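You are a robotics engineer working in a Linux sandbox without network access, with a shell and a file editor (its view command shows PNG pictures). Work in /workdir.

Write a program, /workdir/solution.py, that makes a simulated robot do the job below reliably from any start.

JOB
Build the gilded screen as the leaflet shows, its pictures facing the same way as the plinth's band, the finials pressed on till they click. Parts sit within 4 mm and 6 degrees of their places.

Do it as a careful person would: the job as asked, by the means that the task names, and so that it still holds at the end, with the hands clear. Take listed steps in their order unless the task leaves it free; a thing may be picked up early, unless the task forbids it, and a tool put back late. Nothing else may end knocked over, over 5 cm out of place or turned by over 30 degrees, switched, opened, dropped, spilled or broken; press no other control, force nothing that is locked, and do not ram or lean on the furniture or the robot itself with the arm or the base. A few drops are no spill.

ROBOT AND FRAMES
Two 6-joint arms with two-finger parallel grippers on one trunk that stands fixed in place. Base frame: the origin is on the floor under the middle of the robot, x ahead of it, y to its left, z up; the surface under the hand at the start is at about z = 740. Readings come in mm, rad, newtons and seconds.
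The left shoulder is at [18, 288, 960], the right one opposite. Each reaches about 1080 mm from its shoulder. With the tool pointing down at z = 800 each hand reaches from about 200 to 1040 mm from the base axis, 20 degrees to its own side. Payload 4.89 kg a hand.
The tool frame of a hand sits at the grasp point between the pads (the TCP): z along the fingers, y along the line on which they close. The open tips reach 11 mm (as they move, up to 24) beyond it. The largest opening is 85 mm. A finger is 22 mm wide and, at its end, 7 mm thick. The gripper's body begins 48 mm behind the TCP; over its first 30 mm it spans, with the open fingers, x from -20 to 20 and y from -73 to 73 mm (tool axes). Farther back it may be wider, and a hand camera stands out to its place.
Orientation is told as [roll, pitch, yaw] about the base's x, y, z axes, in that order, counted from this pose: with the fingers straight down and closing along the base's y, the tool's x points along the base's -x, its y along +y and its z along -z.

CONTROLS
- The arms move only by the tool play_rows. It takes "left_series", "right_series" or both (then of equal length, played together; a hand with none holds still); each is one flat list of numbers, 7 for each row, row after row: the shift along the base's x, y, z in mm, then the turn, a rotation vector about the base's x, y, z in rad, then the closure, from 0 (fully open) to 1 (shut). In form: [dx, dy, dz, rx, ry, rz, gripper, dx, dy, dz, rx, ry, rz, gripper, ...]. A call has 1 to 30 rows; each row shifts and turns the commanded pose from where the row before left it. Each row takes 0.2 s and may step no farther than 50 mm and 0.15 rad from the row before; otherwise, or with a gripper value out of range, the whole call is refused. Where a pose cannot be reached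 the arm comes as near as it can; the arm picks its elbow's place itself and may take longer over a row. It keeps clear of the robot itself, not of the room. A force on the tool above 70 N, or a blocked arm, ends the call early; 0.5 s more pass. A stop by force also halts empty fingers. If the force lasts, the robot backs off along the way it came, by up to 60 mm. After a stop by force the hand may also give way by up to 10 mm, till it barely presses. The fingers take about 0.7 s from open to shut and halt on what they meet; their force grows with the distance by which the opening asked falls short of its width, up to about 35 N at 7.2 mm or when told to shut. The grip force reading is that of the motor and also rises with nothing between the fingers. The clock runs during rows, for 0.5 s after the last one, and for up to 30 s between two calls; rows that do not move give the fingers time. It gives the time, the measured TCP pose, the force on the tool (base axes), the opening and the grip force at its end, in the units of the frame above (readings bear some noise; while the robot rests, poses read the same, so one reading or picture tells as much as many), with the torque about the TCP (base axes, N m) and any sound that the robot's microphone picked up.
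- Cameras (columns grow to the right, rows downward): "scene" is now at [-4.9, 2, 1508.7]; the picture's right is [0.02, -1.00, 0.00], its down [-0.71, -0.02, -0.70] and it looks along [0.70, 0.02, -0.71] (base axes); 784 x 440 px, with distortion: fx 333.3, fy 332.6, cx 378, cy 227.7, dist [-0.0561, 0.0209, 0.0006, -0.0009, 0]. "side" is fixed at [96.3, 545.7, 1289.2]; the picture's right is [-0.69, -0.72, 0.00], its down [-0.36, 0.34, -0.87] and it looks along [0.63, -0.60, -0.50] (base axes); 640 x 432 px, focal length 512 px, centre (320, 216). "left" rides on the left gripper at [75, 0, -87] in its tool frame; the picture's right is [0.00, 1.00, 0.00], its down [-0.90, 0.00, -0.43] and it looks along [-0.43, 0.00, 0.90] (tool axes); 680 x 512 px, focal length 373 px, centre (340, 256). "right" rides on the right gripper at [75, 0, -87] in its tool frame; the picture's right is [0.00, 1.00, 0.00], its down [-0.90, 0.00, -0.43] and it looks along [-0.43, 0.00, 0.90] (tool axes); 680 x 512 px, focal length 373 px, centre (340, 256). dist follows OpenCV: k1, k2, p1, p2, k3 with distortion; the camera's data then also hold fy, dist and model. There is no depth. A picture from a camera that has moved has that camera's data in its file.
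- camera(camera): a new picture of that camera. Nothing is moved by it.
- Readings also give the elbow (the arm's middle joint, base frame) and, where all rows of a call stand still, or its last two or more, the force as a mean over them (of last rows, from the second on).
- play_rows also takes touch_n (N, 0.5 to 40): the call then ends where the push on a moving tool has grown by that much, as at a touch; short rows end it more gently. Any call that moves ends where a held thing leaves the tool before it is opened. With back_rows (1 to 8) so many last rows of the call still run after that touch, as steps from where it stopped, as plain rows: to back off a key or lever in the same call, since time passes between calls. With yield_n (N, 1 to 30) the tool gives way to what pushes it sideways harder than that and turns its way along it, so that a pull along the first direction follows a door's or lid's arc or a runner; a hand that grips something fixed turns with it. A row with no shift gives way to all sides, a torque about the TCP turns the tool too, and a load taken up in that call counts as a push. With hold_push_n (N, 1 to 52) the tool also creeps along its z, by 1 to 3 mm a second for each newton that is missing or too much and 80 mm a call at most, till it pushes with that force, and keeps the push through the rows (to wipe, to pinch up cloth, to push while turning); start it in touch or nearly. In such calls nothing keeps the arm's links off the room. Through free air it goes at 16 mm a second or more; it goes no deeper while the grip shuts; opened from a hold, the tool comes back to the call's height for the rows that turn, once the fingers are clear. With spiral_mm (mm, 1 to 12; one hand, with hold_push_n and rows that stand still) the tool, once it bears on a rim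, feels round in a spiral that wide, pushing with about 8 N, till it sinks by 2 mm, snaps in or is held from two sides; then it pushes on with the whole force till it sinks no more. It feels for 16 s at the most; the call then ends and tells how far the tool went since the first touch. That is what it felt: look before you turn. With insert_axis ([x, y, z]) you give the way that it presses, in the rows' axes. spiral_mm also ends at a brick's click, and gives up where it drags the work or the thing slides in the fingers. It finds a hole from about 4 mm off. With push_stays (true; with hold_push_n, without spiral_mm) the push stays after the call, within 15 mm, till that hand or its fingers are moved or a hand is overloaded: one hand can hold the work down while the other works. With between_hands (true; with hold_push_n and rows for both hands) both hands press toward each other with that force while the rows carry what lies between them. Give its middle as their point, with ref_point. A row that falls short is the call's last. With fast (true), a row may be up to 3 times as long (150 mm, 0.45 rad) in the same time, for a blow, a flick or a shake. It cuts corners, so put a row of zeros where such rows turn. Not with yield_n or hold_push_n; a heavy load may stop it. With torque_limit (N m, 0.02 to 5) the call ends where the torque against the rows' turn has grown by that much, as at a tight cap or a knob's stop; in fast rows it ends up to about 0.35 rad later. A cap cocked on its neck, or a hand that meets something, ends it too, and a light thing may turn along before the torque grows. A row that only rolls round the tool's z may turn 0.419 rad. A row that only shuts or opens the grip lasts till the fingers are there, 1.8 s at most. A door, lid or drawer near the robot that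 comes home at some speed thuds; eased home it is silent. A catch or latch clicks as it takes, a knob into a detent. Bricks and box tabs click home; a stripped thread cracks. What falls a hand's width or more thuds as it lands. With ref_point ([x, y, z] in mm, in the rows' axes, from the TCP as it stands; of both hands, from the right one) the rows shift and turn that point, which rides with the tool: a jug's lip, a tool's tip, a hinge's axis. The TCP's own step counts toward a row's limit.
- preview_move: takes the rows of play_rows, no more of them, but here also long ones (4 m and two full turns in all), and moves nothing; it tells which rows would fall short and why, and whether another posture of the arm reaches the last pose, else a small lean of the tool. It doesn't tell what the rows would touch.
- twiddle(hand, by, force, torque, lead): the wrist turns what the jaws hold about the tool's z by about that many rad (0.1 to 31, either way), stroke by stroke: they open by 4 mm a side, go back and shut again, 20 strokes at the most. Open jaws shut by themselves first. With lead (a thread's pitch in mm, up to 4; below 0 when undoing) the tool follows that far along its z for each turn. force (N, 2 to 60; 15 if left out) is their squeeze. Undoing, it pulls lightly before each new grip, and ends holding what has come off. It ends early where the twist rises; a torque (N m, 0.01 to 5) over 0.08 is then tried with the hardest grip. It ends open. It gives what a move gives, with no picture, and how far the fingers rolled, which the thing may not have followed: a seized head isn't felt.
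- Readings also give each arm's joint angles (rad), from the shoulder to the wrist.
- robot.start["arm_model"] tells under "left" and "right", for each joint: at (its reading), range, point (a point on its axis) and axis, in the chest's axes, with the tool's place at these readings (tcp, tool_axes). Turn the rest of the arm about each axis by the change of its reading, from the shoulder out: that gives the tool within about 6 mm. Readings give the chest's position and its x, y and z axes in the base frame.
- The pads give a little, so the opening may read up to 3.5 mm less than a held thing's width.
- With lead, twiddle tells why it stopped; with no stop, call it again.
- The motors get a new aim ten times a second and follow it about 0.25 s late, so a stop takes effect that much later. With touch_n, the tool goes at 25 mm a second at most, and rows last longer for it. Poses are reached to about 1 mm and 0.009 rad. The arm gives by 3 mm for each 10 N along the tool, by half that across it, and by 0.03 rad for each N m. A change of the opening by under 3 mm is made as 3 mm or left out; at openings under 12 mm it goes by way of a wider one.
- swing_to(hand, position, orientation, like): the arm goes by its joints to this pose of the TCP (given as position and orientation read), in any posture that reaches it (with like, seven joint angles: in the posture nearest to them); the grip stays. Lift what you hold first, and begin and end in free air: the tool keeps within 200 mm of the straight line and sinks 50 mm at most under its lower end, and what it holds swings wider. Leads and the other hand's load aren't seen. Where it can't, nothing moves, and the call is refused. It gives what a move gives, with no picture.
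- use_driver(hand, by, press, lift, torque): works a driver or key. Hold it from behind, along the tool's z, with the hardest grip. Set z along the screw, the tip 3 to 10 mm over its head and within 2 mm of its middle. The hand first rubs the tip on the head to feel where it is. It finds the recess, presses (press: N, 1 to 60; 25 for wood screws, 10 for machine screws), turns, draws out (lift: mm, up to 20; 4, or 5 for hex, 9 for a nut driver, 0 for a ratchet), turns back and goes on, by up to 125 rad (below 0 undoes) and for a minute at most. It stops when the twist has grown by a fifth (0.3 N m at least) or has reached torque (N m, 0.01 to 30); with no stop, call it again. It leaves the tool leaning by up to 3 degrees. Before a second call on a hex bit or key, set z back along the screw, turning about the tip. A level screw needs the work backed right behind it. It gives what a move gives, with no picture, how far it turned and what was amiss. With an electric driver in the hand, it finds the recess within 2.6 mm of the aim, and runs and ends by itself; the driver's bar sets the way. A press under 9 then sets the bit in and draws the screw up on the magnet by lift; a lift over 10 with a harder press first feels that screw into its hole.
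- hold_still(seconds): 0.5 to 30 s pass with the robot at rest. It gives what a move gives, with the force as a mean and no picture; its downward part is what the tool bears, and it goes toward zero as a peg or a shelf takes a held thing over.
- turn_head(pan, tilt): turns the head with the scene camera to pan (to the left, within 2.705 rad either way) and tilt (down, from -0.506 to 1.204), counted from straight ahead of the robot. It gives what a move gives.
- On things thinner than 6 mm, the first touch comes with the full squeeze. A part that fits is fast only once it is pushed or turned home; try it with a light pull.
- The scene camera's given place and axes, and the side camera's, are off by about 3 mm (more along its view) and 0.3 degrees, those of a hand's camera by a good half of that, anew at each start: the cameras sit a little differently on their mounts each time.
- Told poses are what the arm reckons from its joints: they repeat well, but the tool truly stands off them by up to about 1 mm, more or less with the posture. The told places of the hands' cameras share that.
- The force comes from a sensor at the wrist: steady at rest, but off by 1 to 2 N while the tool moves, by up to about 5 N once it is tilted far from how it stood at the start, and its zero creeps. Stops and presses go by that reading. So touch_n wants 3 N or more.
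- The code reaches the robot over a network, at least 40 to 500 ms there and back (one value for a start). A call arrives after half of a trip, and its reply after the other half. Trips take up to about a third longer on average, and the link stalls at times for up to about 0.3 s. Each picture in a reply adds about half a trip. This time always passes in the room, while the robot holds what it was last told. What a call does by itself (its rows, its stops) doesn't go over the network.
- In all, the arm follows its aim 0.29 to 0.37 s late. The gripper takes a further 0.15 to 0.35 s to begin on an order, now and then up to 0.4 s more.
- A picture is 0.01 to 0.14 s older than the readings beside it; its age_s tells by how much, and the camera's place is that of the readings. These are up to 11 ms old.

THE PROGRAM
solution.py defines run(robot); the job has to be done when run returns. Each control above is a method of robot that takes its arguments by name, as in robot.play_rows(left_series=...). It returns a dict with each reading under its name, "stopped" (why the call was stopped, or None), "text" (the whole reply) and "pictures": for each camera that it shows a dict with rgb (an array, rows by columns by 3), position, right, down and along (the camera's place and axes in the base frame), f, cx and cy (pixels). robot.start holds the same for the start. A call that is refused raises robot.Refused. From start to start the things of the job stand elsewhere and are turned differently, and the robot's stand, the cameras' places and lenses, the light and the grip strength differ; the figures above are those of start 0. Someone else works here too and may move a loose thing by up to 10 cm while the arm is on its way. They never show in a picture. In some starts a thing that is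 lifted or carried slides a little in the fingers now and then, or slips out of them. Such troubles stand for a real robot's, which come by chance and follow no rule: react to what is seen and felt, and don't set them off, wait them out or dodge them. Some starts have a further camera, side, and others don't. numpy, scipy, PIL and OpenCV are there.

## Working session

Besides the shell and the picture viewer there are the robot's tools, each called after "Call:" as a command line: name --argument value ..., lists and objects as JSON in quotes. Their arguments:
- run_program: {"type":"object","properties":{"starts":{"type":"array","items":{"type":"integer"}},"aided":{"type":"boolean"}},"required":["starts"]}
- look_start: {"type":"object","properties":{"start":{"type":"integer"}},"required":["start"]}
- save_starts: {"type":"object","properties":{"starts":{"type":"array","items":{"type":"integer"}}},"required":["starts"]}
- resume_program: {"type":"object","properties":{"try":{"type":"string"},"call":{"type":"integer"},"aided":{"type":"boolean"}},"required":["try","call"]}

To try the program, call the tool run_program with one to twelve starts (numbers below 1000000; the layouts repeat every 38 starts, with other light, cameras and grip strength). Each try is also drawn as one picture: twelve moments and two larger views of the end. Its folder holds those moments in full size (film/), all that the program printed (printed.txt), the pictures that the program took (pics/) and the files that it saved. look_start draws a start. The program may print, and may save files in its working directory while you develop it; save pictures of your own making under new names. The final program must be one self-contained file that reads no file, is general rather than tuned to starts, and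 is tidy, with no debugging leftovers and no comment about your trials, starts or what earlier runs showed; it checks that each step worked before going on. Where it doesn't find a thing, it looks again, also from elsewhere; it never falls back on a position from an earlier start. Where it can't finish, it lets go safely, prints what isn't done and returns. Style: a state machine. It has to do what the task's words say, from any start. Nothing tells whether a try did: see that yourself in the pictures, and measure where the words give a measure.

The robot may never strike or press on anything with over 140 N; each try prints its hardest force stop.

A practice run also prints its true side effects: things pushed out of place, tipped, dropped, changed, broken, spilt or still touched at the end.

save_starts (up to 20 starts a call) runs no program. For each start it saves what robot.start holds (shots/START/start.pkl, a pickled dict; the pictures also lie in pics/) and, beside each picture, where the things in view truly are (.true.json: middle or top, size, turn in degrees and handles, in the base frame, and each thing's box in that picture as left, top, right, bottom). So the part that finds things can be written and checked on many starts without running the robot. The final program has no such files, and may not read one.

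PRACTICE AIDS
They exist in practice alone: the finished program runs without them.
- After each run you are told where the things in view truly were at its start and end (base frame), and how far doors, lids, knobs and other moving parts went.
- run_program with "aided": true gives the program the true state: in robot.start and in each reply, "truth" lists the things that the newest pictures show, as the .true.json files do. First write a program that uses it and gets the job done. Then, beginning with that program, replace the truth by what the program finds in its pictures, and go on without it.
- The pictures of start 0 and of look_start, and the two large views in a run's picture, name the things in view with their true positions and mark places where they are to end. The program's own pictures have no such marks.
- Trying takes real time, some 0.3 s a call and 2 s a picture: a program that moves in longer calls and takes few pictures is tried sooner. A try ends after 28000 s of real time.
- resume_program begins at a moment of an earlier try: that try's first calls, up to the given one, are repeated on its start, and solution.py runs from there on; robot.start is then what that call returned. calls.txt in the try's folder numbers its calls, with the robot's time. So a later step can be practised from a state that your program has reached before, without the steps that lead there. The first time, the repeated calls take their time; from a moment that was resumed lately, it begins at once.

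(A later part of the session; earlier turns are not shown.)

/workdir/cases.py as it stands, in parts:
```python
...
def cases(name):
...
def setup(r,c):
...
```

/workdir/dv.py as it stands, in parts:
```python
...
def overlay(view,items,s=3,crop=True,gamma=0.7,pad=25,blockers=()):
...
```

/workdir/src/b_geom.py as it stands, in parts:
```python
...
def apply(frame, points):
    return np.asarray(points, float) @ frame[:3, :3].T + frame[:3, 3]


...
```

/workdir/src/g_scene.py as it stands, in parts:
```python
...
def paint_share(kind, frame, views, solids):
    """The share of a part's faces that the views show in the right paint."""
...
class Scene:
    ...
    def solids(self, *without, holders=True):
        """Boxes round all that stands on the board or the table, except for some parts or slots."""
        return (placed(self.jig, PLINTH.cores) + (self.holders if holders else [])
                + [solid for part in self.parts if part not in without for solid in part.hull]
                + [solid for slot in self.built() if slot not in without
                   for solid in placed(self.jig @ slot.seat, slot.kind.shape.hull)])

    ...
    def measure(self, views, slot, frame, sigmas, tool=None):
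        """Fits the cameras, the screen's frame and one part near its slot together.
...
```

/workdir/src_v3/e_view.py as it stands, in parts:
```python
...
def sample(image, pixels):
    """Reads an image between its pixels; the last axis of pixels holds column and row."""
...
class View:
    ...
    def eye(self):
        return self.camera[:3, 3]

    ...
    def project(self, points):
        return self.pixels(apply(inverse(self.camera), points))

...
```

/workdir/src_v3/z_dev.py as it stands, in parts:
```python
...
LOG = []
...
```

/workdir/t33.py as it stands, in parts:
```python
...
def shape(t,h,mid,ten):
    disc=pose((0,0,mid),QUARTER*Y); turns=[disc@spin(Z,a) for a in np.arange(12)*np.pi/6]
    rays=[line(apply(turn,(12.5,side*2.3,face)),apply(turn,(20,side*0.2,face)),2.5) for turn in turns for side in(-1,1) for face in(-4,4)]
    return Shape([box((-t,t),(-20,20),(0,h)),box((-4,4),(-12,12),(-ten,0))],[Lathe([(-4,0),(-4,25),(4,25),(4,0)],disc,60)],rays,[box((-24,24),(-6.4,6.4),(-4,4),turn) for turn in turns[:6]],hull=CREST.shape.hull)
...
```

Call:
run_program --starts '[11,12,14,15,16,17,18,19]'

```text
start 11: the program ran to its end; ended at 1588 s after 675 calls; force stops 0; side effects: none; picture: runs/017_start11/film.png
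truly, at the start (base frame, mm): grooved post middle [694.0, 315.0, 848.0], turned -90.0 degrees; grooved post middle [694.0, 260.0, 848.0], turned -90.0 degrees; grooved post middle [694.0, 205.0, 848.0], turned -90.0 degrees; grooved post middle [694.0, 150.0, 848.0], turned -90.0 degrees; short green panel middle [654.0, -390.0, 776.0], turned -90.0 degrees; gilded rail middle [634.0, 331.0, 760.0], turned -104.0 degrees; short green panel middle [599.0, -290.0, 776.0], turned -90.0 degrees; gilded rail middle [574.0, 148.0, 760.0], turned 149.0 degrees; short green panel middle [599.0, -390.0, 776.0], turned -90.0 degrees; gilded rail middle [756.0, 345.0, 748.0], turned -83.0 degrees; lily panel middle [709.0, -390.0, 792.0], turned -90.0 degrees; olive panel middle [654.0, -290.0, 792.0], turned -90.0 degrees; star panel middle [709.0, -290.0, 792.0], turned -90.0 degrees; top beam middle [451.0, -62.0, 761.0], turned -107.0 degrees; sun crest middle [539.0, -390.0, 789.0], turned -90.0 degrees; acorn finial middle [498.0, 289.0, 762.0], turned 59.0 degrees
truly, at the end (base frame, mm): grooved post middle [614.0, 78.0, 852.0], turned 90.0 degrees; grooved post middle [614.0, -4.0, 852.0], turned -90.0 degrees; grooved post middle [614.0, -86.0, 852.0], turned -90.0 degrees; grooved post middle [614.0, -168.0, 852.0], turned -90.0 degrees; short green panel middle [614.0, -127.0, 802.0], turned -90.0 degrees; gilded rail middle [614.0, -127.0, 830.0], turned -90.0 degrees; short green panel middle [613.0, -45.0, 802.0], turned -90.0 degrees; gilded rail middle [614.0, -46.0, 830.0], turned -90.0 degrees; short green panel middle [614.0, 37.0, 802.0], turned -90.0 degrees; gilded rail middle [614.0, 37.0, 830.0], turned -91.0 degrees; lily panel middle [614.0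, 37.0, 874.0], turned -90.0 degrees; olive panel middle [614.0, -46.0, 874.0], turned -91.0 degrees; star panel middle [613.0, -126.0, 874.0], turned -90.0 degrees; top beam middle [614.0, -45.0, 921.0], turned -90.0 degrees; sun crest middle [614.0, -45.0, 951.0], turned -92.0 degrees; acorn finial middle [614.0, -168.0, 948.0], turned 154.0 degrees
built 19 calls 675 t 1588 real 2582 cpu 408 MB 293

start 12: the program ran to its end; ended at 1760 s after 751 calls; force stops 0; side effects: none; picture: runs/017_start12/film.png
truly, at the start (base frame, mm): grooved post middle [694.0, 465.0, 848.0], turned -90.0 degrees; grooved post middle [694.0, 410.0, 848.0], turned -90.0 degrees; grooved post middle [694.0, 355.0, 848.0], turned -90.0 degrees; grooved post middle [694.0, 300.0, 848.0], turned -90.0 degrees; short green panel middle [654.0, -240.0, 776.0], turned -90.0 degrees; gilded rail middle [512.0, 427.0, 760.0], turned 166.0 degrees; short green panel middle [599.0, -140.0, 776.0], turned -90.0 degrees; gilded rail middle [628.0, 322.0, 760.0], turned 8.0 degrees; short green panel middle [599.0, -240.0, 776.0], turned -90.0 degrees; gilded rail middle [786.0, 458.0, 748.0], turned 15.0 degrees; lily panel middle [709.0, -240.0, 792.0], turned -90.0 degrees; olive panel middle [654.0, -140.0, 792.0], turned -90.0 degrees; star panel middle [709.0, -140.0, 792.0], turned -90.0 degrees; top beam middle [487.0, 105.0, 761.0], turned -90.0 degrees; sun crest middle [539.0, -240.0, 789.0], turned -90.0 degrees; acorn finial middle [468.0, 500.0, 762.0], turned 135.0 degrees
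truly, at the end (base frame, mm): grooved post middle [614.0, 146.0, 852.0], turned 90.0 degrees; grooved post middle [614.0, 228.0, 852.0], turned -90.0 degrees; grooved post middle [614.0, -18.0, 852.0], turned 90.0 degrees; grooved post middle [614.0, 64.0, 852.0], turned 90.0 degrees; short green panel middle [614.0, 24.0, 802.0], turned -90.0 degrees; gilded rail middle [614.0, 23.0, 830.0], turned 90.0 degrees; short green panel middle [614.0, 104.0, 802.0], turned -90.0 degrees; gilded rail middle [613.0, 187.0, 830.0], turned -90.0 degrees; short green panel middle [613.0, 188.0, 802.0], turned -90.0 degrees; gilded rail middle [614.0, 105.0, 830.0], turned -90.0 degrees; lily panel middle [613.0, 187.0, 874.0], turned -90.0 degrees; olive panel middle [613.0, 105.0, 874.0], turned -90.0 degrees; star panel middle [613.0, 23.0, 874.0], turned -90.0 degrees; top beam middle [614.0, 105.0, 921.0], turned 90.0 degrees; sun crest middle [614.0, 104.0, 951.0], turned 90.0 degrees; acorn finial middle [614.0, 146.0, 948.0], turned -154.0 degrees
built 19 calls 751 t 1760 real 2683 cpu 360 MB 293

start 14: the program ran to its end; ended at 1574 s after 615 calls; force stops 0; side effects: none; picture: runs/017_start14/film.png
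truly, at the start (base frame, mm): grooved post middle [644.0, 315.0, 848.0], turned -90.0 degrees; grooved post middle [644.0, 260.0, 848.0], turned -90.0 degrees; grooved post middle [644.0, 205.0, 848.0], turned -90.0 degrees; grooved post middle [644.0, 150.0, 848.0], turned -90.0 degrees; short green panel middle [604.0, -390.0, 776.0], turned -90.0 degrees; gilded rail middle [513.0, 202.0, 760.0], turned 112.0 degrees; short green panel middle [549.0, -290.0, 776.0], turned -90.0 degrees; gilded rail middle [728.0, 216.0, 748.0], turned -73.0 degrees; short green panel middle [549.0, -390.0, 776.0], turned -90.0 degrees; gilded rail middle [706.0, 307.0, 756.0], turned 135.0 degrees; lily panel middle [659.0, -390.0, 792.0], turned -90.0 degrees; olive panel middle [604.0, -290.0, 792.0], turned -90.0 degrees; star panel middle [659.0, -290.0, 792.0], turned -90.0 degrees; top beam middle [405.0, -24.0, 761.0], turned -70.0 degrees; sun crest middle [489.0, -390.0, 789.0], turned -90.0 degrees; acorn finial middle [376.0, 318.0, 750.0], turned 153.0 degrees
truly, at the end (base frame, mm): grooved post middle [564.0, -4.0, 852.0], turned -92.0 degrees; grooved post middle [564.0, 78.0, 852.0], turned 91.0 degrees; grooved post middle [564.0, -168.0, 852.0], turned -90.0 degrees; grooved post middle [564.0, -85.0, 852.0], turned 90.0 degrees; short green panel middle [565.0, 38.0, 842.0], turned -90.0 degrees; gilded rail middle [513.0, 202.0, 760.0], turned 112.0 degrees; short green panel middle [564.0, -126.0, 802.0], turned -90.0 degrees; gilded rail middle [728.0, 216.0, 748.0], turned -73.0 degrees; short green panel middle [564.0, 38.0, 802.0], turned -90.0 degrees; gilded rail middle [706.0, 307.0, 756.0], turned 135.0 degrees; lily panel middle [659.0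, -390.0, 792.0], turned -90.0 degrees; olive panel middle [604.0, -290.0, 792.0], turned -90.0 degrees; star panel middle [659.0, -290.0, 792.0], turned -90.0 degrees; top beam middle [405.0, -24.0, 761.0], turned -70.0 degrees; sun crest middle [489.0, -390.0, 789.0], turned -90.0 degrees; acorn finial middle [376.0, 318.0, 750.0], turned 153.0 degrees
built 4 calls 615 t 1574 real 2481 cpu 415 MB 309 INS:gree INS:gree INS:gree INS:gree INS:gree INS:gree

start 15: the program ran to its end; ended at 1646 s after 635 calls; force stops 0; side effects: none; picture: runs/017_start15/film.png
truly, at the start (base frame, mm): grooved post middle [794.0, 365.0, 848.0], turned -90.0 degrees; grooved post middle [794.0, 310.0, 848.0], turned -90.0 degrees; grooved post middle [794.0, 255.0, 848.0], turned -90.0 degrees; grooved post middle [794.0, 200.0, 848.0], turned -90.0 degrees; short green panel middle [754.0, -340.0, 776.0], turned -90.0 degrees; gilded rail middle [843.0, 377.0, 760.0], turned -120.0 degrees; short green panel middle [699.0, -240.0, 776.0], turned -90.0 degrees; gilded rail middle [641.0, 279.0, 760.0], turned 57.0 degrees; short green panel middle [699.0, -340.0, 776.0], turned -90.0 degrees; gilded rail middle [667.0, 194.0, 760.0], turned 176.0 degrees; lily panel middle [809.0, -340.0, 792.0], turned -90.0 degrees; olive panel middle [754.0, -240.0, 792.0], turned -90.0 degrees; star panel middle [809.0, -240.0, 792.0], turned -90.0 degrees; top beam middle [587.0, 5.0, 761.0], turned -90.0 degrees; sun crest middle [639.0, -340.0, 789.0], turned -90.0 degrees; acorn finial middle [563.0, 373.0, 763.0], turned 149.0 degrees
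truly, at the end (base frame, mm): grooved post middle [714.0, 128.0, 852.0], turned -90.0 degrees; grooved post middle [714.0, 46.0, 852.0], turned -90.0 degrees; grooved post middle [714.0, -36.0, 852.0], turned -90.0 degrees; grooved post middle [714.0, -118.0, 852.0], turned -90.0 degrees; short green panel middle [713.0, -78.0, 802.0], turned -90.0 degrees; gilded rail middle [714.0, 87.0, 830.0], turned -90.0 degrees; short green panel middle [713.0, 5.0, 802.0], turned -90.0 degrees; gilded rail middle [714.0, -77.0, 830.0], turned -90.0 degrees; short green panel middle [714.0, 88.0, 802.0], turned -90.0 degrees; gilded rail middle [714.0, 4.0, 830.0], turned 90.0 degrees; lily panel middle [713.0, 86.0, 874.0], turned -90.0 degrees; olive panel middle [714.0, 5.0, 874.0], turned -90.0 degrees; star panel middle [714.0, -77.0, 874.0], turned -90.0 degrees; top beam middle [714.0, 5.0, 921.0], turned 90.0 degrees; sun crest middle [714.0, 5.0, 951.0], turned 89.0 degrees; acorn finial middle [714.0, -36.0, 948.0], turned 153.0 degrees
built 19 calls 635 t 1646 real 2517 cpu 322 MB 297

start 16: the program ran to its end; ended at 1723 s after 792 calls; force stops 0; side effects: none; picture: runs/017_start16/film.png
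truly, at the start (base frame, mm): grooved post middle [794.0, 265.0, 848.0], turned -90.0 degrees; grooved post middle [794.0, 210.0, 848.0], turned -90.0 degrees; grooved post middle [794.0, 155.0, 848.0], turned -90.0 degrees; grooved post middle [794.0, 100.0, 848.0], turned -90.0 degrees; short green panel middle [754.0, -440.0, 776.0], turned -90.0 degrees; gilded rail middle [892.0, 237.0, 748.0], turned -170.0 degrees; short green panel middle [699.0, -340.0, 776.0], turned -90.0 degrees; gilded rail middle [634.0, 334.0, 748.0], turned 171.0 degrees; short green panel middle [699.0, -440.0, 776.0], turned -90.0 degrees; gilded rail middle [685.0, 165.0, 760.0], turned 69.0 degrees; lily panel middle [809.0, -440.0, 792.0], turned -90.0 degrees; olive panel middle [754.0, -340.0, 792.0], turned -90.0 degrees; star panel middle [809.0, -340.0, 792.0], turned -90.0 degrees; top beam middle [587.0, -95.0, 761.0], turned -90.0 degrees; sun crest middle [639.0, -440.0, 789.0], turned -90.0 degrees; acorn finial middle [585.0, 228.0, 763.0], turned -115.0 degrees
truly, at the end (base frame, mm): grooved post middle [714.0, -136.0, 852.0], turned -90.0 degrees; grooved post middle [714.0, -54.0, 852.0], turned -89.0 degrees; grooved post middle [714.0, 28.0, 852.0], turned 90.0 degrees; grooved post middle [714.0, -218.0, 852.0], turned -90.0 degrees; short green panel middle [714.0, -176.0, 802.0], turned -90.0 degrees; gilded rail middle [714.0, -95.0, 830.0], turned -90.0 degrees; short green panel middle [714.0, -94.0, 802.0], turned -90.0 degrees; gilded rail middle [714.0, -13.0, 830.0], turned -90.0 degrees; short green panel middle [713.0, -12.0, 802.0], turned -90.0 degrees; gilded rail middle [714.0, -177.0, 830.0], turned -90.0 degrees; lily panel middle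 [714.0, -13.0, 874.0], turned -90.0 degrees; olive panel middle [714.0, -95.0, 874.0], turned -91.0 degrees; star panel middle [713.0, -176.0, 874.0], turned -90.0 degrees; top beam middle [714.0, -95.0, 921.0], turned -90.0 degrees; sun crest middle [714.0, -95.0, 951.0], turned -90.0 degrees; acorn finial middle [714.0, -136.0, 948.0], turned -154.0 degrees
built 19 calls 792 t 1723 real 2773 cpu 436 MB 295

start 17: the program ran to its end; ended at 933 s after 342 calls; force stops 0; side effects: none; picture: runs/017_start17/film.png
truly, at the start (base frame, mm): grooved post middle [844.0, 365.0, 848.0], turned -90.0 degrees; grooved post middle [844.0, 310.0, 848.0], turned -90.0 degrees; grooved post middle [844.0, 255.0, 848.0], turned -90.0 degrees; grooved post middle [844.0, 200.0, 848.0], turned -90.0 degrees; short green panel middle [804.0, -340.0, 776.0], turned -90.0 degrees; gilded rail middle [744.0, 272.0, 760.0], turned -12.0 degrees; short green panel middle [749.0, -240.0, 776.0], turned -90.0 degrees; gilded rail middle [907.0, 344.0, 757.0], turned -179.0 degrees; short green panel middle [749.0, -340.0, 776.0], turned -90.0 degrees; gilded rail middle [701.0, 380.0, 760.0], turned -100.0 degrees; lily panel middle [859.0, -340.0, 792.0], turned -90.0 degrees; olive panel middle [804.0, -240.0, 792.0], turned -90.0 degrees; star panel middle [859.0, -240.0, 792.0], turned -90.0 degrees; top beam middle [623.0, 27.0, 761.0], turned -114.0 degrees; sun crest middle [689.0, -340.0, 789.0], turned -90.0 degrees; acorn finial middle [619.0, 275.0, 762.0], turned -89.0 degrees
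truly, at the end (base frame, mm): grooved post middle [764.0, 46.0, 852.0], turned -90.0 degrees; grooved post middle [764.0, 128.0, 852.0], turned -90.0 degrees; grooved post middle [764.0, -36.0, 852.0], turned -89.0 degrees; grooved post middle [764.0, -118.0, 852.0], turned 90.0 degrees; short green panel middle [635.0, -154.0, 772.0], turned 0.0 degrees; gilded rail middle [744.0, 272.0, 760.0], turned -12.0 degrees; short green panel middle [749.0, -240.0, 776.0], turned -90.0 degrees; gilded rail middle [907.0, 344.0, 757.0], turned -179.0 degrees; short green panel middle [765.0, 86.0, 802.0], turned -90.0 degrees; gilded rail middle [701.0, 380.0, 760.0], turned -100.0 degrees; lily panel middle [859.0, -340.0, 792.0], turned -90.0 degrees; olive panel middle [804.0, -240.0, 792.0], turned -90.0 degrees; star panel middle [859.0, -240.0, 792.0], turned -90.0 degrees; top beam middle [623.0, 27.0, 761.0], turned -114.0 degrees; sun crest middle [689.0, -340.0, 789.0], turned -90.0 degrees; acorn finial middle [619.0, 275.0, 762.0], turned -89.0 degrees
  return _methods._mean(a, axis=axis, dtype=dtype,
  ret = ret.dtype.type(ret / rcount)
built 4 calls 342 t 931 real 1513 cpu 213 MB 301 INS:gree INS:gree EXC

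start 18: the program ran to its end; ended at 1947 s after 845 calls; force stops 0; side effects: none; picture: runs/017_start18/film.png
truly, at the start (base frame, mm): grooved post middle [694.0, 365.0, 848.0], turned -90.0 degrees; grooved post middle [694.0, 310.0, 848.0], turned -90.0 degrees; grooved post middle [694.0, 255.0, 848.0], turned -90.0 degrees; grooved post middle [694.0, 200.0, 848.0], turned -90.0 degrees; short green panel middle [654.0, -340.0, 776.0], turned -90.0 degrees; gilded rail middle [627.0, 401.0, 760.0], turned -107.0 degrees; short green panel middle [599.0, -240.0, 776.0], turned -90.0 degrees; gilded rail middle [726.0, 429.0, 748.0], turned 173.0 degrees; short green panel middle [599.0, -340.0, 776.0], turned -90.0 degrees; gilded rail middle [597.0, 243.0, 760.0], turned 89.0 degrees; lily panel middle [709.0, -340.0, 792.0], turned -90.0 degrees; olive panel middle [654.0, -240.0, 792.0], turned -90.0 degrees; star panel middle [709.0, -240.0, 792.0], turned -90.0 degrees; top beam middle [507.0, 28.0, 761.0], turned -99.0 degrees; sun crest middle [539.0, -340.0, 789.0], turned -90.0 degrees; acorn finial middle [416.0, 167.0, 750.0], turned -146.0 degrees
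truly, at the end (base frame, mm): grooved post middle [614.0, 130.0, 852.0], turned -90.0 degrees; grooved post middle [614.0, 48.0, 852.0], turned -91.0 degrees; grooved post middle [614.0, -34.0, 852.0], turned -90.0 degrees; grooved post middle [614.0, -116.0, 852.0], turned -90.0 degrees; short green panel middle [614.0, -74.0, 802.0], turned -90.0 degrees; gilded rail middle [614.0, -75.0, 830.0], turned 91.0 degrees; short green panel middle [615.0, 7.0, 802.0], turned -89.0 degrees; gilded rail middle [614.0, 89.0, 830.0], turned 90.0 degrees; short green panel middle [615.0, 90.0, 802.0], turned -90.0 degrees; gilded rail middle [614.0, 6.0, 830.0], turned 90.0 degrees; lily panel middle [615.0, 88.0, 874.0], turned -90.0 degrees; olive panel middle [614.0, 7.0, 874.0], turned -90.0 degrees; star panel middle [615.0, -74.0, 874.0], turned -90.0 degrees; top beam middle [614.0, 8.0, 921.0], turned -90.0 degrees; sun crest middle [614.0, 8.0, 951.0], turned 89.0 degrees; acorn finial middle [614.0, 130.0, 948.0], turned -44.0 degrees
built 19 calls 845 t 1947 real 3274 cpu 656 MB 304 INS:cres

start 19: the program ran to its end; ended at 1327 s after 515 calls; force stops 0; side effects: none; picture: runs/017_start19/film.png
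truly, at the start (base frame, mm): grooved post middle [794.0, 415.0, 848.0], turned -90.0 degrees; grooved post middle [794.0, 360.0, 848.0], turned -90.0 degrees; grooved post middle [794.0, 305.0, 848.0], turned -90.0 degrees; grooved post middle [794.0, 250.0, 848.0], turned -90.0 degrees; short green panel middle [754.0, -290.0, 776.0], turned -90.0 degrees; gilded rail middle [758.0, 486.0, 748.0], turned 3.0 degrees; short green panel middle [699.0, -190.0, 776.0], turned -90.0 degrees; gilded rail middle [661.0, 275.0, 760.0], turned -130.0 degrees; short green panel middle [699.0, -290.0, 776.0], turned -90.0 degrees; gilded rail middle [892.0, 396.0, 748.0], turned -149.0 degrees; lily panel middle [809.0, -290.0, 792.0], turned -90.0 degrees; olive panel middle [754.0, -190.0, 792.0], turned -90.0 degrees; star panel middle [809.0, -190.0, 792.0], turned -90.0 degrees; top beam middle [587.0, 55.0, 761.0], turned -90.0 degrees; sun crest middle [639.0, -290.0, 789.0], turned -90.0 degrees; acorn finial middle [559.0, 418.0, 763.0], turned 18.0 degrees
truly, at the end (base frame, mm): grooved post middle [714.0, 96.0, 852.0], turned -89.0 degrees; grooved post middle [714.0, 178.0, 852.0], turned -90.0 degrees; grooved post middle [714.0, -68.0, 852.0], turned -92.0 degrees; grooved post middle [714.0, 14.0, 852.0], turned -91.0 degrees; short green panel middle [600.0, -245.0, 764.0], turned -48.0 degrees; gilded rail middle [758.0, 486.0, 748.0], turned 3.0 degrees; short green panel middle [583.0, -290.0, 756.0], turned -2.0 degrees; gilded rail middle [661.0, 275.0, 760.0], turned -130.0 degrees; short green panel middle [714.0, 137.0, 802.0], turned -90.0 degrees; gilded rail middle [892.0, 396.0, 748.0], turned -149.0 degrees; lily panel middle [809.0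, -290.0, 792.0], turned -90.0 degrees; olive panel middle [754.0, -190.0, 792.0], turned -90.0 degrees; star panel middle [809.0, -190.0, 792.0], turned -90.0 degrees; top beam middle [587.0, 55.0, 761.0], turned -90.0 degrees; sun crest middle [639.0, -290.0, 789.0], turned -90.0 degrees; acorn finial middle [560.0, 414.0, 762.0], turned -59.0 degrees
built 4 calls 515 t 1326 real 2202 cpu 338 MB 312 INS:gree INS:gree INS:gree INS:gree INS:gree INS:gree SET:gree INS:gree INS:gree
```

```bash
cd /workdir; cat v/sim_plain.txt; for s in 14 17 19; do echo == $s; grep -v "PRINT While\|  paint\|camera {" runs/017_start$s/log.txt | grep -m1 -B22 -A3 "TROUBLE" | cut -c1-175; done
```

```text
21 [664.  55.] n369 346s worst((2.1), 'GRASP', 'finial') slow CHOOSE 51 | slow CHOOSE 26 | fini[ -74 -150  -20]r-aside c4
22 [764. -45.] n323 189s worst((1.7), 'GRASP', 'finial') slow CHOOSE 30 | NONE finial[ 74  80 -20]
23 [764. -95.] n377 204s worst((2.4), 'GRASP', 'finial') rail[123 281 -22]l-aside c2 | slow CHOOSE 37 | fini[ 99 114 -20]l-aside c3
24 [714. -45.] n358 215s worst((1.0), 'GRASP', 'rail') rail[ 32 423 -34]l-aside c6 | slow CHOOSE 41
26 [764. -95.] n342 250s worst((2.3), 'GRASP', 'finial') rail[124 313 -22]l-aside c3 | slow CHOOSE 55 | NONE finial[ 70  -8 -20]
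27 [614. -45.] n348 286s worst((1.8), 'GRASP', 'rail') slow CHOOSE 37 | NONE finial[ 71  28 -20]
28 [614.  55.] n364 277s worst((1.8), 'GRASP', 'finial') slow CHOOSE 31 | rail[152 316 -34]l-aside c3 | slow CHOOSE 50 | NONE finial[ 69 417 -32]
29 [714. -45.] n360 284s worst((2.6), 'GRASP', 'finial') slow CHOOSE 25 | rail[126 317 -22]l c8 | rail[ 18 424 -34]l-aside c2 | slow CHOOSE 49
30 [664.  55.] n367 298s worst((1.0), 'GRASP', 'finial') slow CHOOSE 36 | rail[-101  224  -22]l-aside c2 | slow CHOOSE 75
31 [614.  55.] n362 178s worst((1.6), 'INSERT', 'finial') 
32 [664. -45.] n364 137s worst((2.2), 'GRASP', 'finial') 
33 [664.   5.] n359 123s worst((2.2), 'GRASP', 'finial') 
34 [764.   5.] n348 267s worst((0.7), 'GRASP', 'rail') rail[ 79 426 -34]l-aside c6 | slow CHOOSE 113 | rail[-46 425 -34]l-aside c2 | slow CHOOSE 34 | NONE finial[-135  426  -32]
35 [614. -95.] n409 211s worst((1.2), 'GRASP', 'finial') rail[  3 210 -22]r>l>r c12 | slow CHOOSE 32 | rail[119 416 -34]l-aside c2 | slow CHOOSE 35 | fini[-160  428  -32]l-aside c5
36 [564. -95.] n373 166s worst((1.6), 'GRASP', 'finial') fini[ 80 -22 -20]l-aside c4
== 14
   #313 l 12 rows [50.0 -37.0 -5.0]  -> [549.2 -289.7 842.0] F [0.3 -0.6 0.2] w 30.4  
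  follow green panel True q 0.68 [1.1 0.1 -0.4 0.0 0.0 0.6]
GRASP call 314 t 763.0 real 1278
   #315 l 2 rows [2.0 0.0 0.0]  -> [551.3 -289.4 842.3] F [0.0 -0.2 0.7] w 30.4  
   #316 l 13 rows [0.0 0.0 -35.0] {'touch_n': 5} -> [551.6 -289.5 807.1] F [0.5 -0.2 0.9] w 30.4  
   #317 l 2 rows [0.0 0.0 0.0]  -> [550.5 -289.8 807.2] F [-2.5 0.0 1.0] w 8.0  
   #318 l 7 rows [0.0 0.0 40.0]  -> [551.9 -289.9 847.4] F [0.1 -0.3 0.2] w 8.0  
CARRY call 318 t 773.0 real 1290
   #319 l 5 rows [-60.0 87.0 106.0]  -> [491.6 -202.2 953.7] F [0.3 -0.3 0.3] w 8.0  
   #320 l 8 rows [44.0 240.0 50.0]  -> [535.4 37.3 1003.4] F [0.2 -0.5 0.9] w 8.0  
   #321 l 3 rows [29.0 1.0 -28.0]  -> [564.7 38.5 975.4] F [0.2 -0.1 0.8] w 8.0  
   #322 r 11 rows [40.0 287.0 20.0]  -> [480.6 -302.7 1120.4] F [0.1 -0.6 3.3] w 85.2  
   #323 r 9 rows [7.0 267.0 -24.0]  -> [487.3 -35.4 1096.4] F [-0.1 -1.3 5.1] w 85.2  
   #324 r 5 rows [0.0 0.0 -150.0]  -> [487.6 -36.0 946.0] F [0.4 -0.8 5.4] w 85.2  
ALIGN call 324 t 790.2 real 1320
  measure 2 q 0.64 off [0.8 1.4 139.3 0.0 -0.3 -0.2] moved [2.1 0.9 -2.3 0.2 -0.2 -0.0] anchor [0.6 0.2] jig [565.3 -44.4 782.3 0.0] 1s
   #327 l 3 rows [0.0 -1.0 -5.0] {'touch_n': 8} -> [565.1 37.7 969.9] F [0.1 -0.6 0.7] w 8.0  
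  measure 2 q 0.67 off [0.1 -0.2 134.0 -0.5 1.0 -0.3] moved [-0.3 -0.0 -0.1 -0.0 0.1 -0.0] anchor [0.6 0.3] jig [565.3 -44.2 782.3 0.1] 1s
INSERT call 329 t 794.2 real 1336
   #330 l 12 rows [0.0 0.0 -10.0] {'touch_n': 5} -> [564.9 37.7 960.1] F [0.0 -0.1 0.9] w 8.0  
   #331 l 23 rows [-1.0 0.0 -85.0] {'touch_n': 8} -> [564.5 37.7 876.3] F [-0.2 0.4 5.9] w 8.0  
   #332 l 8 rows [0.0 0.0 -6.0] {'touch_n': 5} -> [564.8 37.5 876.4] F [-0.1 -0.2 2.6] w 8.0 stopped in row 5 (left hand): touch 
  TROUBLE the green panel stuck on its way down
RECOVER call 332 t 807.3 real 1355
   #333 l 22 rows [0.0 0.0 101.0]  -> [564.6 37.5 977.4] F [0.2 0.0 0.2] w 8.0  
REPLAN call 333 t 812.6 real 1362
== 17
  follow green panel True q 0.57 [0.3 0.3 1.3 0.0 -0.0 0.6]
   #218 r 2 rows [0.0 0.0 0.0]  -> [752.5 -407.3 817.7] F [0.5 2.0 4.2] w 22.0  
   #219 r 12 rows [52.0 67.0 26.0]  -> [803.9 -340.2 843.7] F [-0.2 -0.3 0.5] w 22.0  
  follow green panel True q 0.56 [0.8 0.4 -0.1 -0.0 0.0 -1.0]
GRASP call 220 t 572.5 real 962
   #221 r 2 rows [1.0 0.0 0.0]  -> [805.0 -340.1 843.7] F [-0.5 0.1 0.2] w 22.0  
   #222 r 13 rows [0.0 0.0 -35.0] {'touch_n': 5} -> [805.4 -340.3 808.9] F [-0.3 0.3 0.5] w 22.0  
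   #223 r 2 rows [0.0 0.0 0.0]  -> [805.4 -340.3 808.9] F [-0.4 0.3 0.4] w 7.9  
   #224 r 7 rows [0.0 0.0 40.0]  -> [805.0 -340.4 849.7] F [-0.5 0.0 0.0] w 7.9  
CARRY call 224 t 582.9 real 972
   #225 r 5 rows [-106.0 0.0 106.0]  -> [699.1 -340.1 954.6] F [-0.3 0.2 0.0] w 7.9  
   #226 r 12 rows [37.0 427.0 47.0]  -> [735.9 86.8 1001.6] F [-0.3 0.2 0.5] w 7.9  
   #227 r 2 rows [28.0 0.0 -28.0]  -> [764.4 86.8 974.6] F [-0.5 0.1 0.3] w 7.9  
   #228 l 21 rows [231.0 -554.0 -156.0]  -> [671.4 36.4 943.4] F [0.6 2.4 -3.3] w 85.1  
ALIGN call 228 t 596.7 real 992
  measure 2 q 0.72 off [-0.1 -0.4 140.4 -0.4 0.3 -0.3] moved [0.6 0.2 -0.3 -0.3 0.2 -0.0] anchor [0.0 0.2] jig [764.8 5.0 780.4 -0.1] 1s
   #231 r 3 rows [0.0 0.0 -6.0] {'touch_n': 8} -> [764.6 86.6 968.9] F [-0.3 0.3 0.8] w 7.9  
  measure 2 q 0.74 off [0.1 0.2 134.4 0.3 0.3 0.4] moved [-0.2 -0.4 -0.5 -0.0 -0.0 0.1] anchor [0.1 0.2] jig [764.4 4.5 780.4 -0.2] 1s
INSERT call 233 t 601.1 real 1008
   #234 r 12 rows [0.0 0.0 -10.0] {'touch_n': 5} -> [764.4 86.7 958.7] F [-0.7 0.3 0.4] w 7.9  
   #235 r 23 rows [0.0 0.0 -85.0] {'touch_n': 8} -> [764.5 86.9 874.8] F [-0.4 -0.1 3.8] w 7.9  
   #236 r 8 rows [0.0 0.0 -6.0] {'touch_n': 5} -> [764.3 86.9 874.9] F [0.0 0.2 2.1] w 7.9 stopped in row 5 (right hand): touch 
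  TROUBLE the green panel stuck on its way down
RECOVER call 236 t 614.9 real 1029
   #237 r 21 rows [0.0 0.0 99.0]  -> [764.2 86.9 973.5] F [-0.7 -0.2 0.1] w 7.9  
REPLAN call 237 t 620.1 real 1036
== 19
GRASP call 187 t 440.4 real 815
   #188 l 2 rows [6.0 1.0 0.0]  -> [697.8 -187.9 843.0] F [-0.6 0.2 0.1] w 30.0  
   #189 l 13 rows [1.0 0.0 -35.0] {'touch_n': 5} -> [699.4 -188.0 808.0] F [0.1 0.3 0.2] w 30.0  
   #190 l 2 rows [0.0 0.0 0.0]  -> [699.3 -188.1 808.1] F [0.2 0.3 0.4] w 8.1  
   #191 l 7 rows [0.0 0.0 40.0]  -> [699.3 -188.0 848.0] F [0.1 1.0 -0.5] w 8.1  
CARRY call 191 t 450.1 real 826
   #192 l 4 rows [-46.0 44.0 64.0]  -> [653.5 -143.8 911.6] F [0.1 0.2 -0.7] w 8.1  
   #193 l 9 rows [32.0 282.0 93.0]  -> [685.0 137.8 1005.4] F [-0.6 -0.3 0.1] w 8.1  
   #194 l 3 rows [29.0 1.0 -29.0]  -> [714.4 138.7 976.2] F [-0.7 0.7 0.0] w 8.1  
   #195 r 2 rows [0.0 0.0 0.0]  -> [439.8 -589.9 1099.1] F [0.2 -0.9 -0.6] w 85.2  
   #196 r 25 rows [181.0 677.0 -152.0]  -> [619.9 86.9 948.7] F [0.4 -0.8 0.6] w 85.2  
ALIGN call 196 t 465.4 real 847
  measure 2 q 0.71 off [1.5 0.2 143.0 0.2 -0.8 0.3] moved [0.6 0.8 -0.7 0.0 -1.0 0.1] anchor [-0.3 0.1] jig [713.4 57.6 783.1 -0.0] 1s
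   #199 l 4 rows [-1.0 0.0 -9.0] {'touch_n': 8} -> [713.8 138.9 967.0] F [0.1 0.7 -0.1] w 8.1  
   #200 l 2 rows [0.0 0.0 0.0] {'touch_n': 8} -> [713.9 138.9 966.9] F [0.1 0.6 0.0] w 8.1  
  measure 2 q 0.69 off [0.4 0.3 133.8 0.4 0.2 -0.2] moved [0.2 -0.2 -0.4 0.2 0.0 0.1] anchor [-0.2 0.0] jig [713.6 57.4 783.1 0.1] 1s
   #203 l 2 rows [-1.0 0.0 0.0] {'touch_n': 8} -> [712.6 138.8 966.9] F [-0.2 0.8 0.1] w 8.1  
   #204 l 2 rows [1.0 0.0 0.0] {'touch_n': 8} -> [713.6 138.6 966.9] F [-0.5 0.2 0.1] w 8.1  
INSERT call 204 t 475.0 real 864
   #205 l 12 rows [0.0 0.0 -10.0] {'touch_n': 5} -> [713.9 138.6 957.4] F [-0.1 0.6 0.3] w 8.1  
   #206 l 23 rows [-1.0 0.0 -85.0] {'touch_n': 8} -> [714.4 138.9 874.0] F [0.0 0.5 5.7] w 8.1  
   #207 l 9 rows [0.0 0.0 -7.0] {'touch_n': 5} -> [714.6 138.8 874.2] F [0.1 0.6 1.7] w 8.1 stopped in row 5 (left hand): touch 
  TROUBLE the green panel stuck on its way down
RECOVER call 207 t 485.7 real 884
   #208 l 22 rows [0.0 0.0 103.0]  -> [713.2 139.1 976.2] F [-0.2 0.6 0.1] w 8.1  
REPLAN call 208 t 491.0 real 893
```

```bash
cd /workdir && for s in 14 17 19; do echo == $s; grep -v "PRINT While\|camera {" runs/017_start$s/log.txt | grep -m1 -B12 -A1 "Looking for the green" | cut -c1-175; grep -n -m1 -B8 "Looking for the green" runs/017_start$s/log.txt | grep camera; done; tail -22 runs/017_start17/log.txt | cut -c1-170
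```

```text
== 14
  measure 2 q 0.73 off [0.1 -1.9 134.0 -0.3 0.2 0.0] moved [0.2 -1.8 -0.5 -0.4 0.1 -0.0] anchor [0.2 0.2] jig [564.3 -45.0 782.1 -0.0] 1s
   #216 r 2 rows [0.0 2.0 0.0] {'touch_n': 8} -> [564.3 38.5 967.7] F [0.1 -0.5 0.4] w 8.0  
INSERT call 216 t 523.6 real 923
   #217 r 12 rows [0.0 0.0 -10.0] {'touch_n': 5} -> [564.8 38.7 957.8] F [-0.1 0.0 0.6] w 8.0  
   #218 r 23 rows [-1.0 0.0 -85.0] {'touch_n': 8} -> [564.3 39.0 871.8] F [-0.3 0.5 0.6] w 8.0  
   #219 r 6 rows [0.0 0.0 -4.0] {'touch_n': 5} -> [564.4 39.0 867.6] F [0.0 0.2 0.5] w 8.0  
RELEASE call 219 t 534.6 real 939
   #220 r 2 rows [0.0 0.0 0.0]  -> [564.4 39.0 867.8] F [0.3 0.3 0.5] w 16.8  
   #221 r 6 rows [0.6 0.5 70.0]  -> [564.6 38.9 937.7] F [0.3 0.3 -0.3] w 16.8  
CHECK call 221 t 538.5 real 943
  measure 2 q 0.79 off [-1.1 0.1 -0.4 0.3 1.5 -0.4] moved [-1.2 -0.2 -0.3 0.3 1.5 -0.4] anchor [0.1 0.2] jig [564.3 -45.3 782.1 0.0] 1s
  paint 0.0
  PRINT Looking for the green panel again.
SEARCH call 223 t 538.5 real 948
356-   #222 camera {'camera': 'right'}
357-   #223 camera {'camera': 'left'}
== 17
  TROUBLE the green panel stuck on its way down
RECOVER call 248 t 642.9 real 1079
   #249 r 21 rows [0.0 0.0 99.0]  -> [764.3 87.7 973.4] F [-0.4 -0.1 -0.1] w 7.9  
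SET_DOWN call 249 t 648.2 real 1087
   #250 r 16 rows [-156.0 0.0 156.0] {'touch_n': 12} -> [608.3 87.7 1129.4] F [-0.6 -0.1 0.0] w 7.9  
   #251 r 24 rows [-85.8 -346.2 -14.8] {'touch_n': 12} -> [522.1 -257.6 1114.7] F [-0.8 0.3 -0.1] w 7.9  
   #252 r 24 rows [-82.2 -331.8 -14.2] {'touch_n': 12} -> [439.4 -589.4 1101.4] F [-0.4 0.4 0.1] w 7.9  
   #253 r 19 rows [100.1 223.4 -143.3] {'touch_n': 12} -> [540.3 -365.1 959.1] F [-0.3 0.0 0.2] w 7.9  
   #254 r 19 rows [94.9 211.6 -135.7] {'touch_n': 12} -> [635.7 -152.4 823.6] F [-0.9 0.0 0.0] w 7.9  
   #255 r 24 rows [-1.0 -2.0 -33.0] {'touch_n': 4} -> [635.7 -154.2 804.8] F [-0.7 0.2 0.9] w 7.9 stopped in row 17 (right hand): touch 
   #256 r 2 rows [0.0 0.0 0.0]  -> [635.7 -154.2 804.8] F [-0.8 -0.1 0.2] w 16.7  
   #257 r 6 rows [0.0 0.2 70.0]  -> [635.7 -154.2 874.8] F [-0.7 0.0 -0.1] w 16.7  
  PRINT Looking for the green panel again.
SEARCH call 257 t 722.9 real 1183
== 19
   #219 l 23 rows [0.0 0.0 -87.0] {'touch_n': 8} -> [713.5 138.5 874.0] F [-0.4 0.4 1.5] w 8.1 stopped in row 23 (left hand): touch 
   #220 l 11 rows [0.0 0.0 -9.0] {'touch_n': 5} -> [713.6 138.5 874.0] F [-0.3 0.5 1.3] w 8.1 stopped in row 5 (left hand): touch 
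  TROUBLE the green panel stuck on its way down
RECOVER call 220 t 513.3 real 935
   #221 l 22 rows [0.0 0.0 103.0]  -> [713.5 138.5 976.8] F [0.0 0.6 -0.5] w 8.1  
SET_DOWN call 221 t 518.6 real 941
   #222 r 25 rows [-181.0 -678.0 154.0]  -> [441.1 -588.2 1099.8] F [-0.3 -0.5 -0.4] w 85.2  
   #223 l 2 rows [-28.0 0.0 28.0]  -> [685.2 138.6 1004.3] F [-0.1 0.4 -0.4] w 8.1  
   #224 l 14 rows [-82.0 -321.0 -180.0]  -> [603.8 -182.6 825.2] F [0.3 0.9 -0.2] w 8.1  
   #225 l 23 rows [0.0 0.0 -32.0] {'touch_n': 4} -> [603.7 -182.5 804.3] F [0.3 0.6 1.2] w 8.1 stopped in row 17 (left hand): touch 
   #226 l 2 rows [0.0 0.0 0.0]  -> [603.6 -182.6 804.3] F [0.3 0.8 0.4] w 16.8  
   #227 l 6 rows [-0.3 -0.0 70.0]  -> [603.5 -182.7 874.3] F [-0.2 0.8 -0.6] w 16.8  
  PRINT Looking for the green panel again.
SEARCH call 227 t 539.0 real 966
    ~~~~~~~~~~~^^^^^^^^^^^^^^^^^^^^^^^^^^^^^^^^^^^^^^^^^^^^^^^^^^^^^^^^^^^^^^^^^^^^^^^^^^^^^
  File "solution.py", line 2251, in g
    t = time.process_time(); r = f(self, *a, **k); after(self, a, r, before, time.process_time() - t); return r
                                 ~^^^^^^^^^^^^^^^
  File "solution.py", line 1466, in search
    frame, quality = fit_resting(kind, shape, frame, near, solids, 2.5, 2)
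                     ~~~~~~~~~~~^^^^^^^^^^^^^^^^^^^^^^^^^^^^^^^^^^^^^^^^^^
  File "solution.py", line 1273, in fit_resting
    flat, quality = polish(kind, shape, about(frame, kind.centre, tilt), views, solids,
                    ~~~~~~^^^^^^^^^^^^^^^^^^^^^^^^^^^^^^^^^^^^^^^^^^^^^^^^^^^^^^^^^^^^^
                           sigma * (1, 1, 1, 0.03, 0.03, 1))
                           ^^^^^^^^^^^^^^^^^^^^^^^^^^^^^^^^^
  File "solution.py", line 1255, in polish
    starts = [frame] + [close_in(kind, shape, frame, views, solids, sigma, axes, steps)
                        ~~~~~~~~^^^^^^^^^^^^^^^^^^^^^^^^^^^^^^^^^^^^^^^^^^^^^^^^^^^^^^^
  File "solution.py", line 1241, in close_in
    shifts = lattice(*((axis, most, step) for axis, most in zip(axes, extent)))
  File "solution.py", line 160, in lattice
    steps = np.arange(-round(extent / step), round(extent / step) + 1) * step
                       ~~~~~^^^^^^^^^^^^^^^
ValueError: cannot convert float NaN to integer
```

```bash
cd /workdir && for s in 14 17 19; do echo == $s; grep -A6 "^CHECK" runs/017_start$s/log.txt | grep -v "^   #\|^--" | grep -E "CHECK|measure|paint|PRINT|lock|plan" | sed -n 13,26p | cut -c1-150; done; grep -h "  paint" runs/017_start1[12568]/log.txt | sort | uniq -c | sort -k3 -n | head -20
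```

```text
== 14
CHECK call 191 t 454.1 real 811
  measure 2 q 0.65 off [0.0 0.1 0.5 0.1 0.0 1.1] moved [0.3 0.1 0.8 0.1 0.0 1.1] anchor [0.0 0.0] jig [564.5 -42.8 782.1 0.1] 1s
  paint 1.0
  plan green panel 82.0 cost 4.07 sink 34 from [-16.2 -346.4 -5.7] [('right', 8, 30, [0.0, 0.0, 51.1], [0.0, 0.0, -1.0])]
CHECK call 221 t 538.5 real 943
  measure 2 q 0.79 off [-1.1 0.1 -0.4 0.3 1.5 -0.4] moved [-1.2 -0.2 -0.3 0.3 1.5 -0.4] anchor [0.1 0.2] jig [564.3 -45.3 782.1 0.0] 1s
  paint 0.0
  PRINT Looking for the green panel again.
CHECK call 403 t 991.7 real 1655
  measure 2 q 0.72 off [-1.1 0.2 -3.9 0.2 -2.0 0.3] moved [-1.3 0.1 -3.5 0.2 -2.0 0.3] anchor [0.5 0.0] jig [563.9 -44.6 782.3 -0.1] 1s
  paint 0.0
  PRINT Looking for the green panel again.
CHECK call 600 t 1531.6 real 2437
  measure 2 q 0.82 off [-0.7 -0.6 0.2 -2.3 1.5 1.6] moved [-1.0 -1.1 0.2 -2.3 1.5 1.5] anchor [-0.1 0.1] jig [565.2 -44.1 782.3 0.2] 1s
== 17
CHECK call 181 t 459.6 real 795
  measure 2 q 0.68 off [0.2 0.3 0.8 0.0 0.1 0.1] moved [-0.1 0.1 1.4 0.0 0.1 0.1] anchor [-0.0 -0.0] jig [763.1 6.3 780.4 0.0] 1s
  paint 1.0
  plan green panel 82.0 cost 5.11 sink 38 from [-14.7 -346.5 -4.2] [('right', 8, 30, [0.0, -1.0, 51.1], [0.0, 0.09, -1.0])]
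CHECK call 210 t 539.6 real 914
  measure 2 q 0.6 off [3.6 -3.5 -2.1 0.0 -0.5 0.0] moved [3.5 -3.4 -2.1 0.0 -0.5 -0.0] anchor [0.4 -0.1] jig [764.0 5.0 780.4 -0.1] 1s
  paint 1.0
  PRINT The green panel does not sit; taking it again.
== 19
CHECK call 148 t 335.6 real 655
  measure 2 q 0.62 off [0.5 0.1 0.6 0.1 0.1 -1.2] moved [0.5 0.3 0.8 0.1 0.1 -1.2] anchor [0.0 -0.0] jig [713.6 58.0 783.1 0.1] 1s
  paint 1.0
  plan green panel 82.0 cost 4.76 sink 38 from [-15.0 -346.8 -6.6] [('right', 8, 30, [0.0, -1.0, 51.1], [0.0, 0.09, -1.0])]
CHECK call 178 t 415.0 real 775
  measure 2 q 0.54 off [7.5 -4.2 -7.0 -0.2 -0.8 0.1] moved [7.3 -4.7 -7.1 -0.2 -0.8 0.1] anchor [-0.1 -0.3] jig [713.9 56.4 783.1 0.1] 1s
  paint 1.0
  PRINT The green panel does not sit; taking it again.
      2   paint 0.0
      1   paint 0.2
      1   paint 0.3
      1   paint 0.35
      1   paint 0.5
      1   paint 0.55
      2   paint 0.67
      6   paint 0.7
      1   paint 0.71
      6   paint 0.75
      5   paint 0.77
      2   paint 0.79
      5   paint 0.8
      5   paint 0.81
      6   paint 0.83
      8   paint 0.85
      1   paint 0.86
      3   paint 0.87
      5   paint 0.88
     14   paint 0.9
```

```bash
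cd /workdir && cat > t48.py <<'E'
from cases import *
import rp as RP
ims=[]
for name,n in [a.split(':') for a in sys.argv[1:]]:
    r,cs=cases(name); c=[c for c in cs if c[1][0]==int(n)][0]
    s,a,tw=setup(r,c); del RP.LOG[:]
    views=a[0]; f,seat,q=s.measure(*a); print(name,' '.join(RP.LOG)[:230]); k=a[1].kind
    for v in views:
        im=overlay(v,[(k.shape,f)],s=3,pad=40,blockers=s.solids(a[1]))
        if im.size: sc=min(400/im.shape[0],600/im.shape[1]); im=cv2.resize(im,None,fx=sc,fy=sc); im=np.pad(im,((0,400-im.shape[0]),(0,600-im.shape[1]),(0,0))); ims.append(im)
        print('  paint',paint_share(k,f,[v],s.solids(a[1])),np.round(v.neutral,2),'tint',np.median(sample(v.tint,v.project(apply(f,k.paints[0][1])))-v.neutral,0).round(2),v.eye.round())
ims+=[0*ims[0]]*(len(ims)%2)
cv2.imwrite('v/o.png',np.vstack([np.hstack(ims[i:i+2]) for i in range(0,len(ims),2)]))
E
OMP_NUM_THREADS=1 python t48.py 017_start14:222 017_start17:211 017_start19:179
```

```text
017_start14   measure 2 q 0.79 off [-1.2 -0.1 -0.6 0.2 1.6 -0.4] moved [-1.2 -2.4 0.3 0.3 1.6 -0.4] anchor [0.1 0.2] jig [564.3 -45.3 782.1 0.0] 1s
  paint nan [0.13 0.09 4.89] tint [-0.01  0.13 -0.85] [ 563.  116. 1027.]
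  paint 0.125 [0.11 0.13 4.99] tint [ 0.07  0.16 -1.1 ] [728. 134. 976.]
017_start17   measure 2 q 0.6 off [5.0 -3.8 -3.6 -0.0 -0.3 -0.2] moved [6.5 -5.3 -2.0 -0.0 -0.3 -0.4] anchor [0.5 -0.1] jig [764.0 4.9 780.4 -0.1] 1s
  paint nan [0.11 0.04 4.69] tint [ 0.19  0.26 -0.72] [ 765.   -4. 1020.]
  paint 1.0 [0.09 0.05 4.66] tint [ 0.55 -0.57 -1.11] [580. 138. 976.]
017_start19   measure 2 q 0.55 off [2.7 -3.3 -2.7 0.1 -1.0 0.3] moved [3.0 -5.2 -3.2 0.1 -1.0 0.3] anchor [-0.0 -0.3] jig [713.9 56.4 783.1 0.1] 1s
  paint nan [0.06 0.11 4.78] tint [ 0.18  0.27 -0.89] [ 715.   48. 1021.]
  paint 1.0 [0.12 0.05 4.98] tint [ 0.54 -0.56 -1.21] [528. 191. 977.]
```

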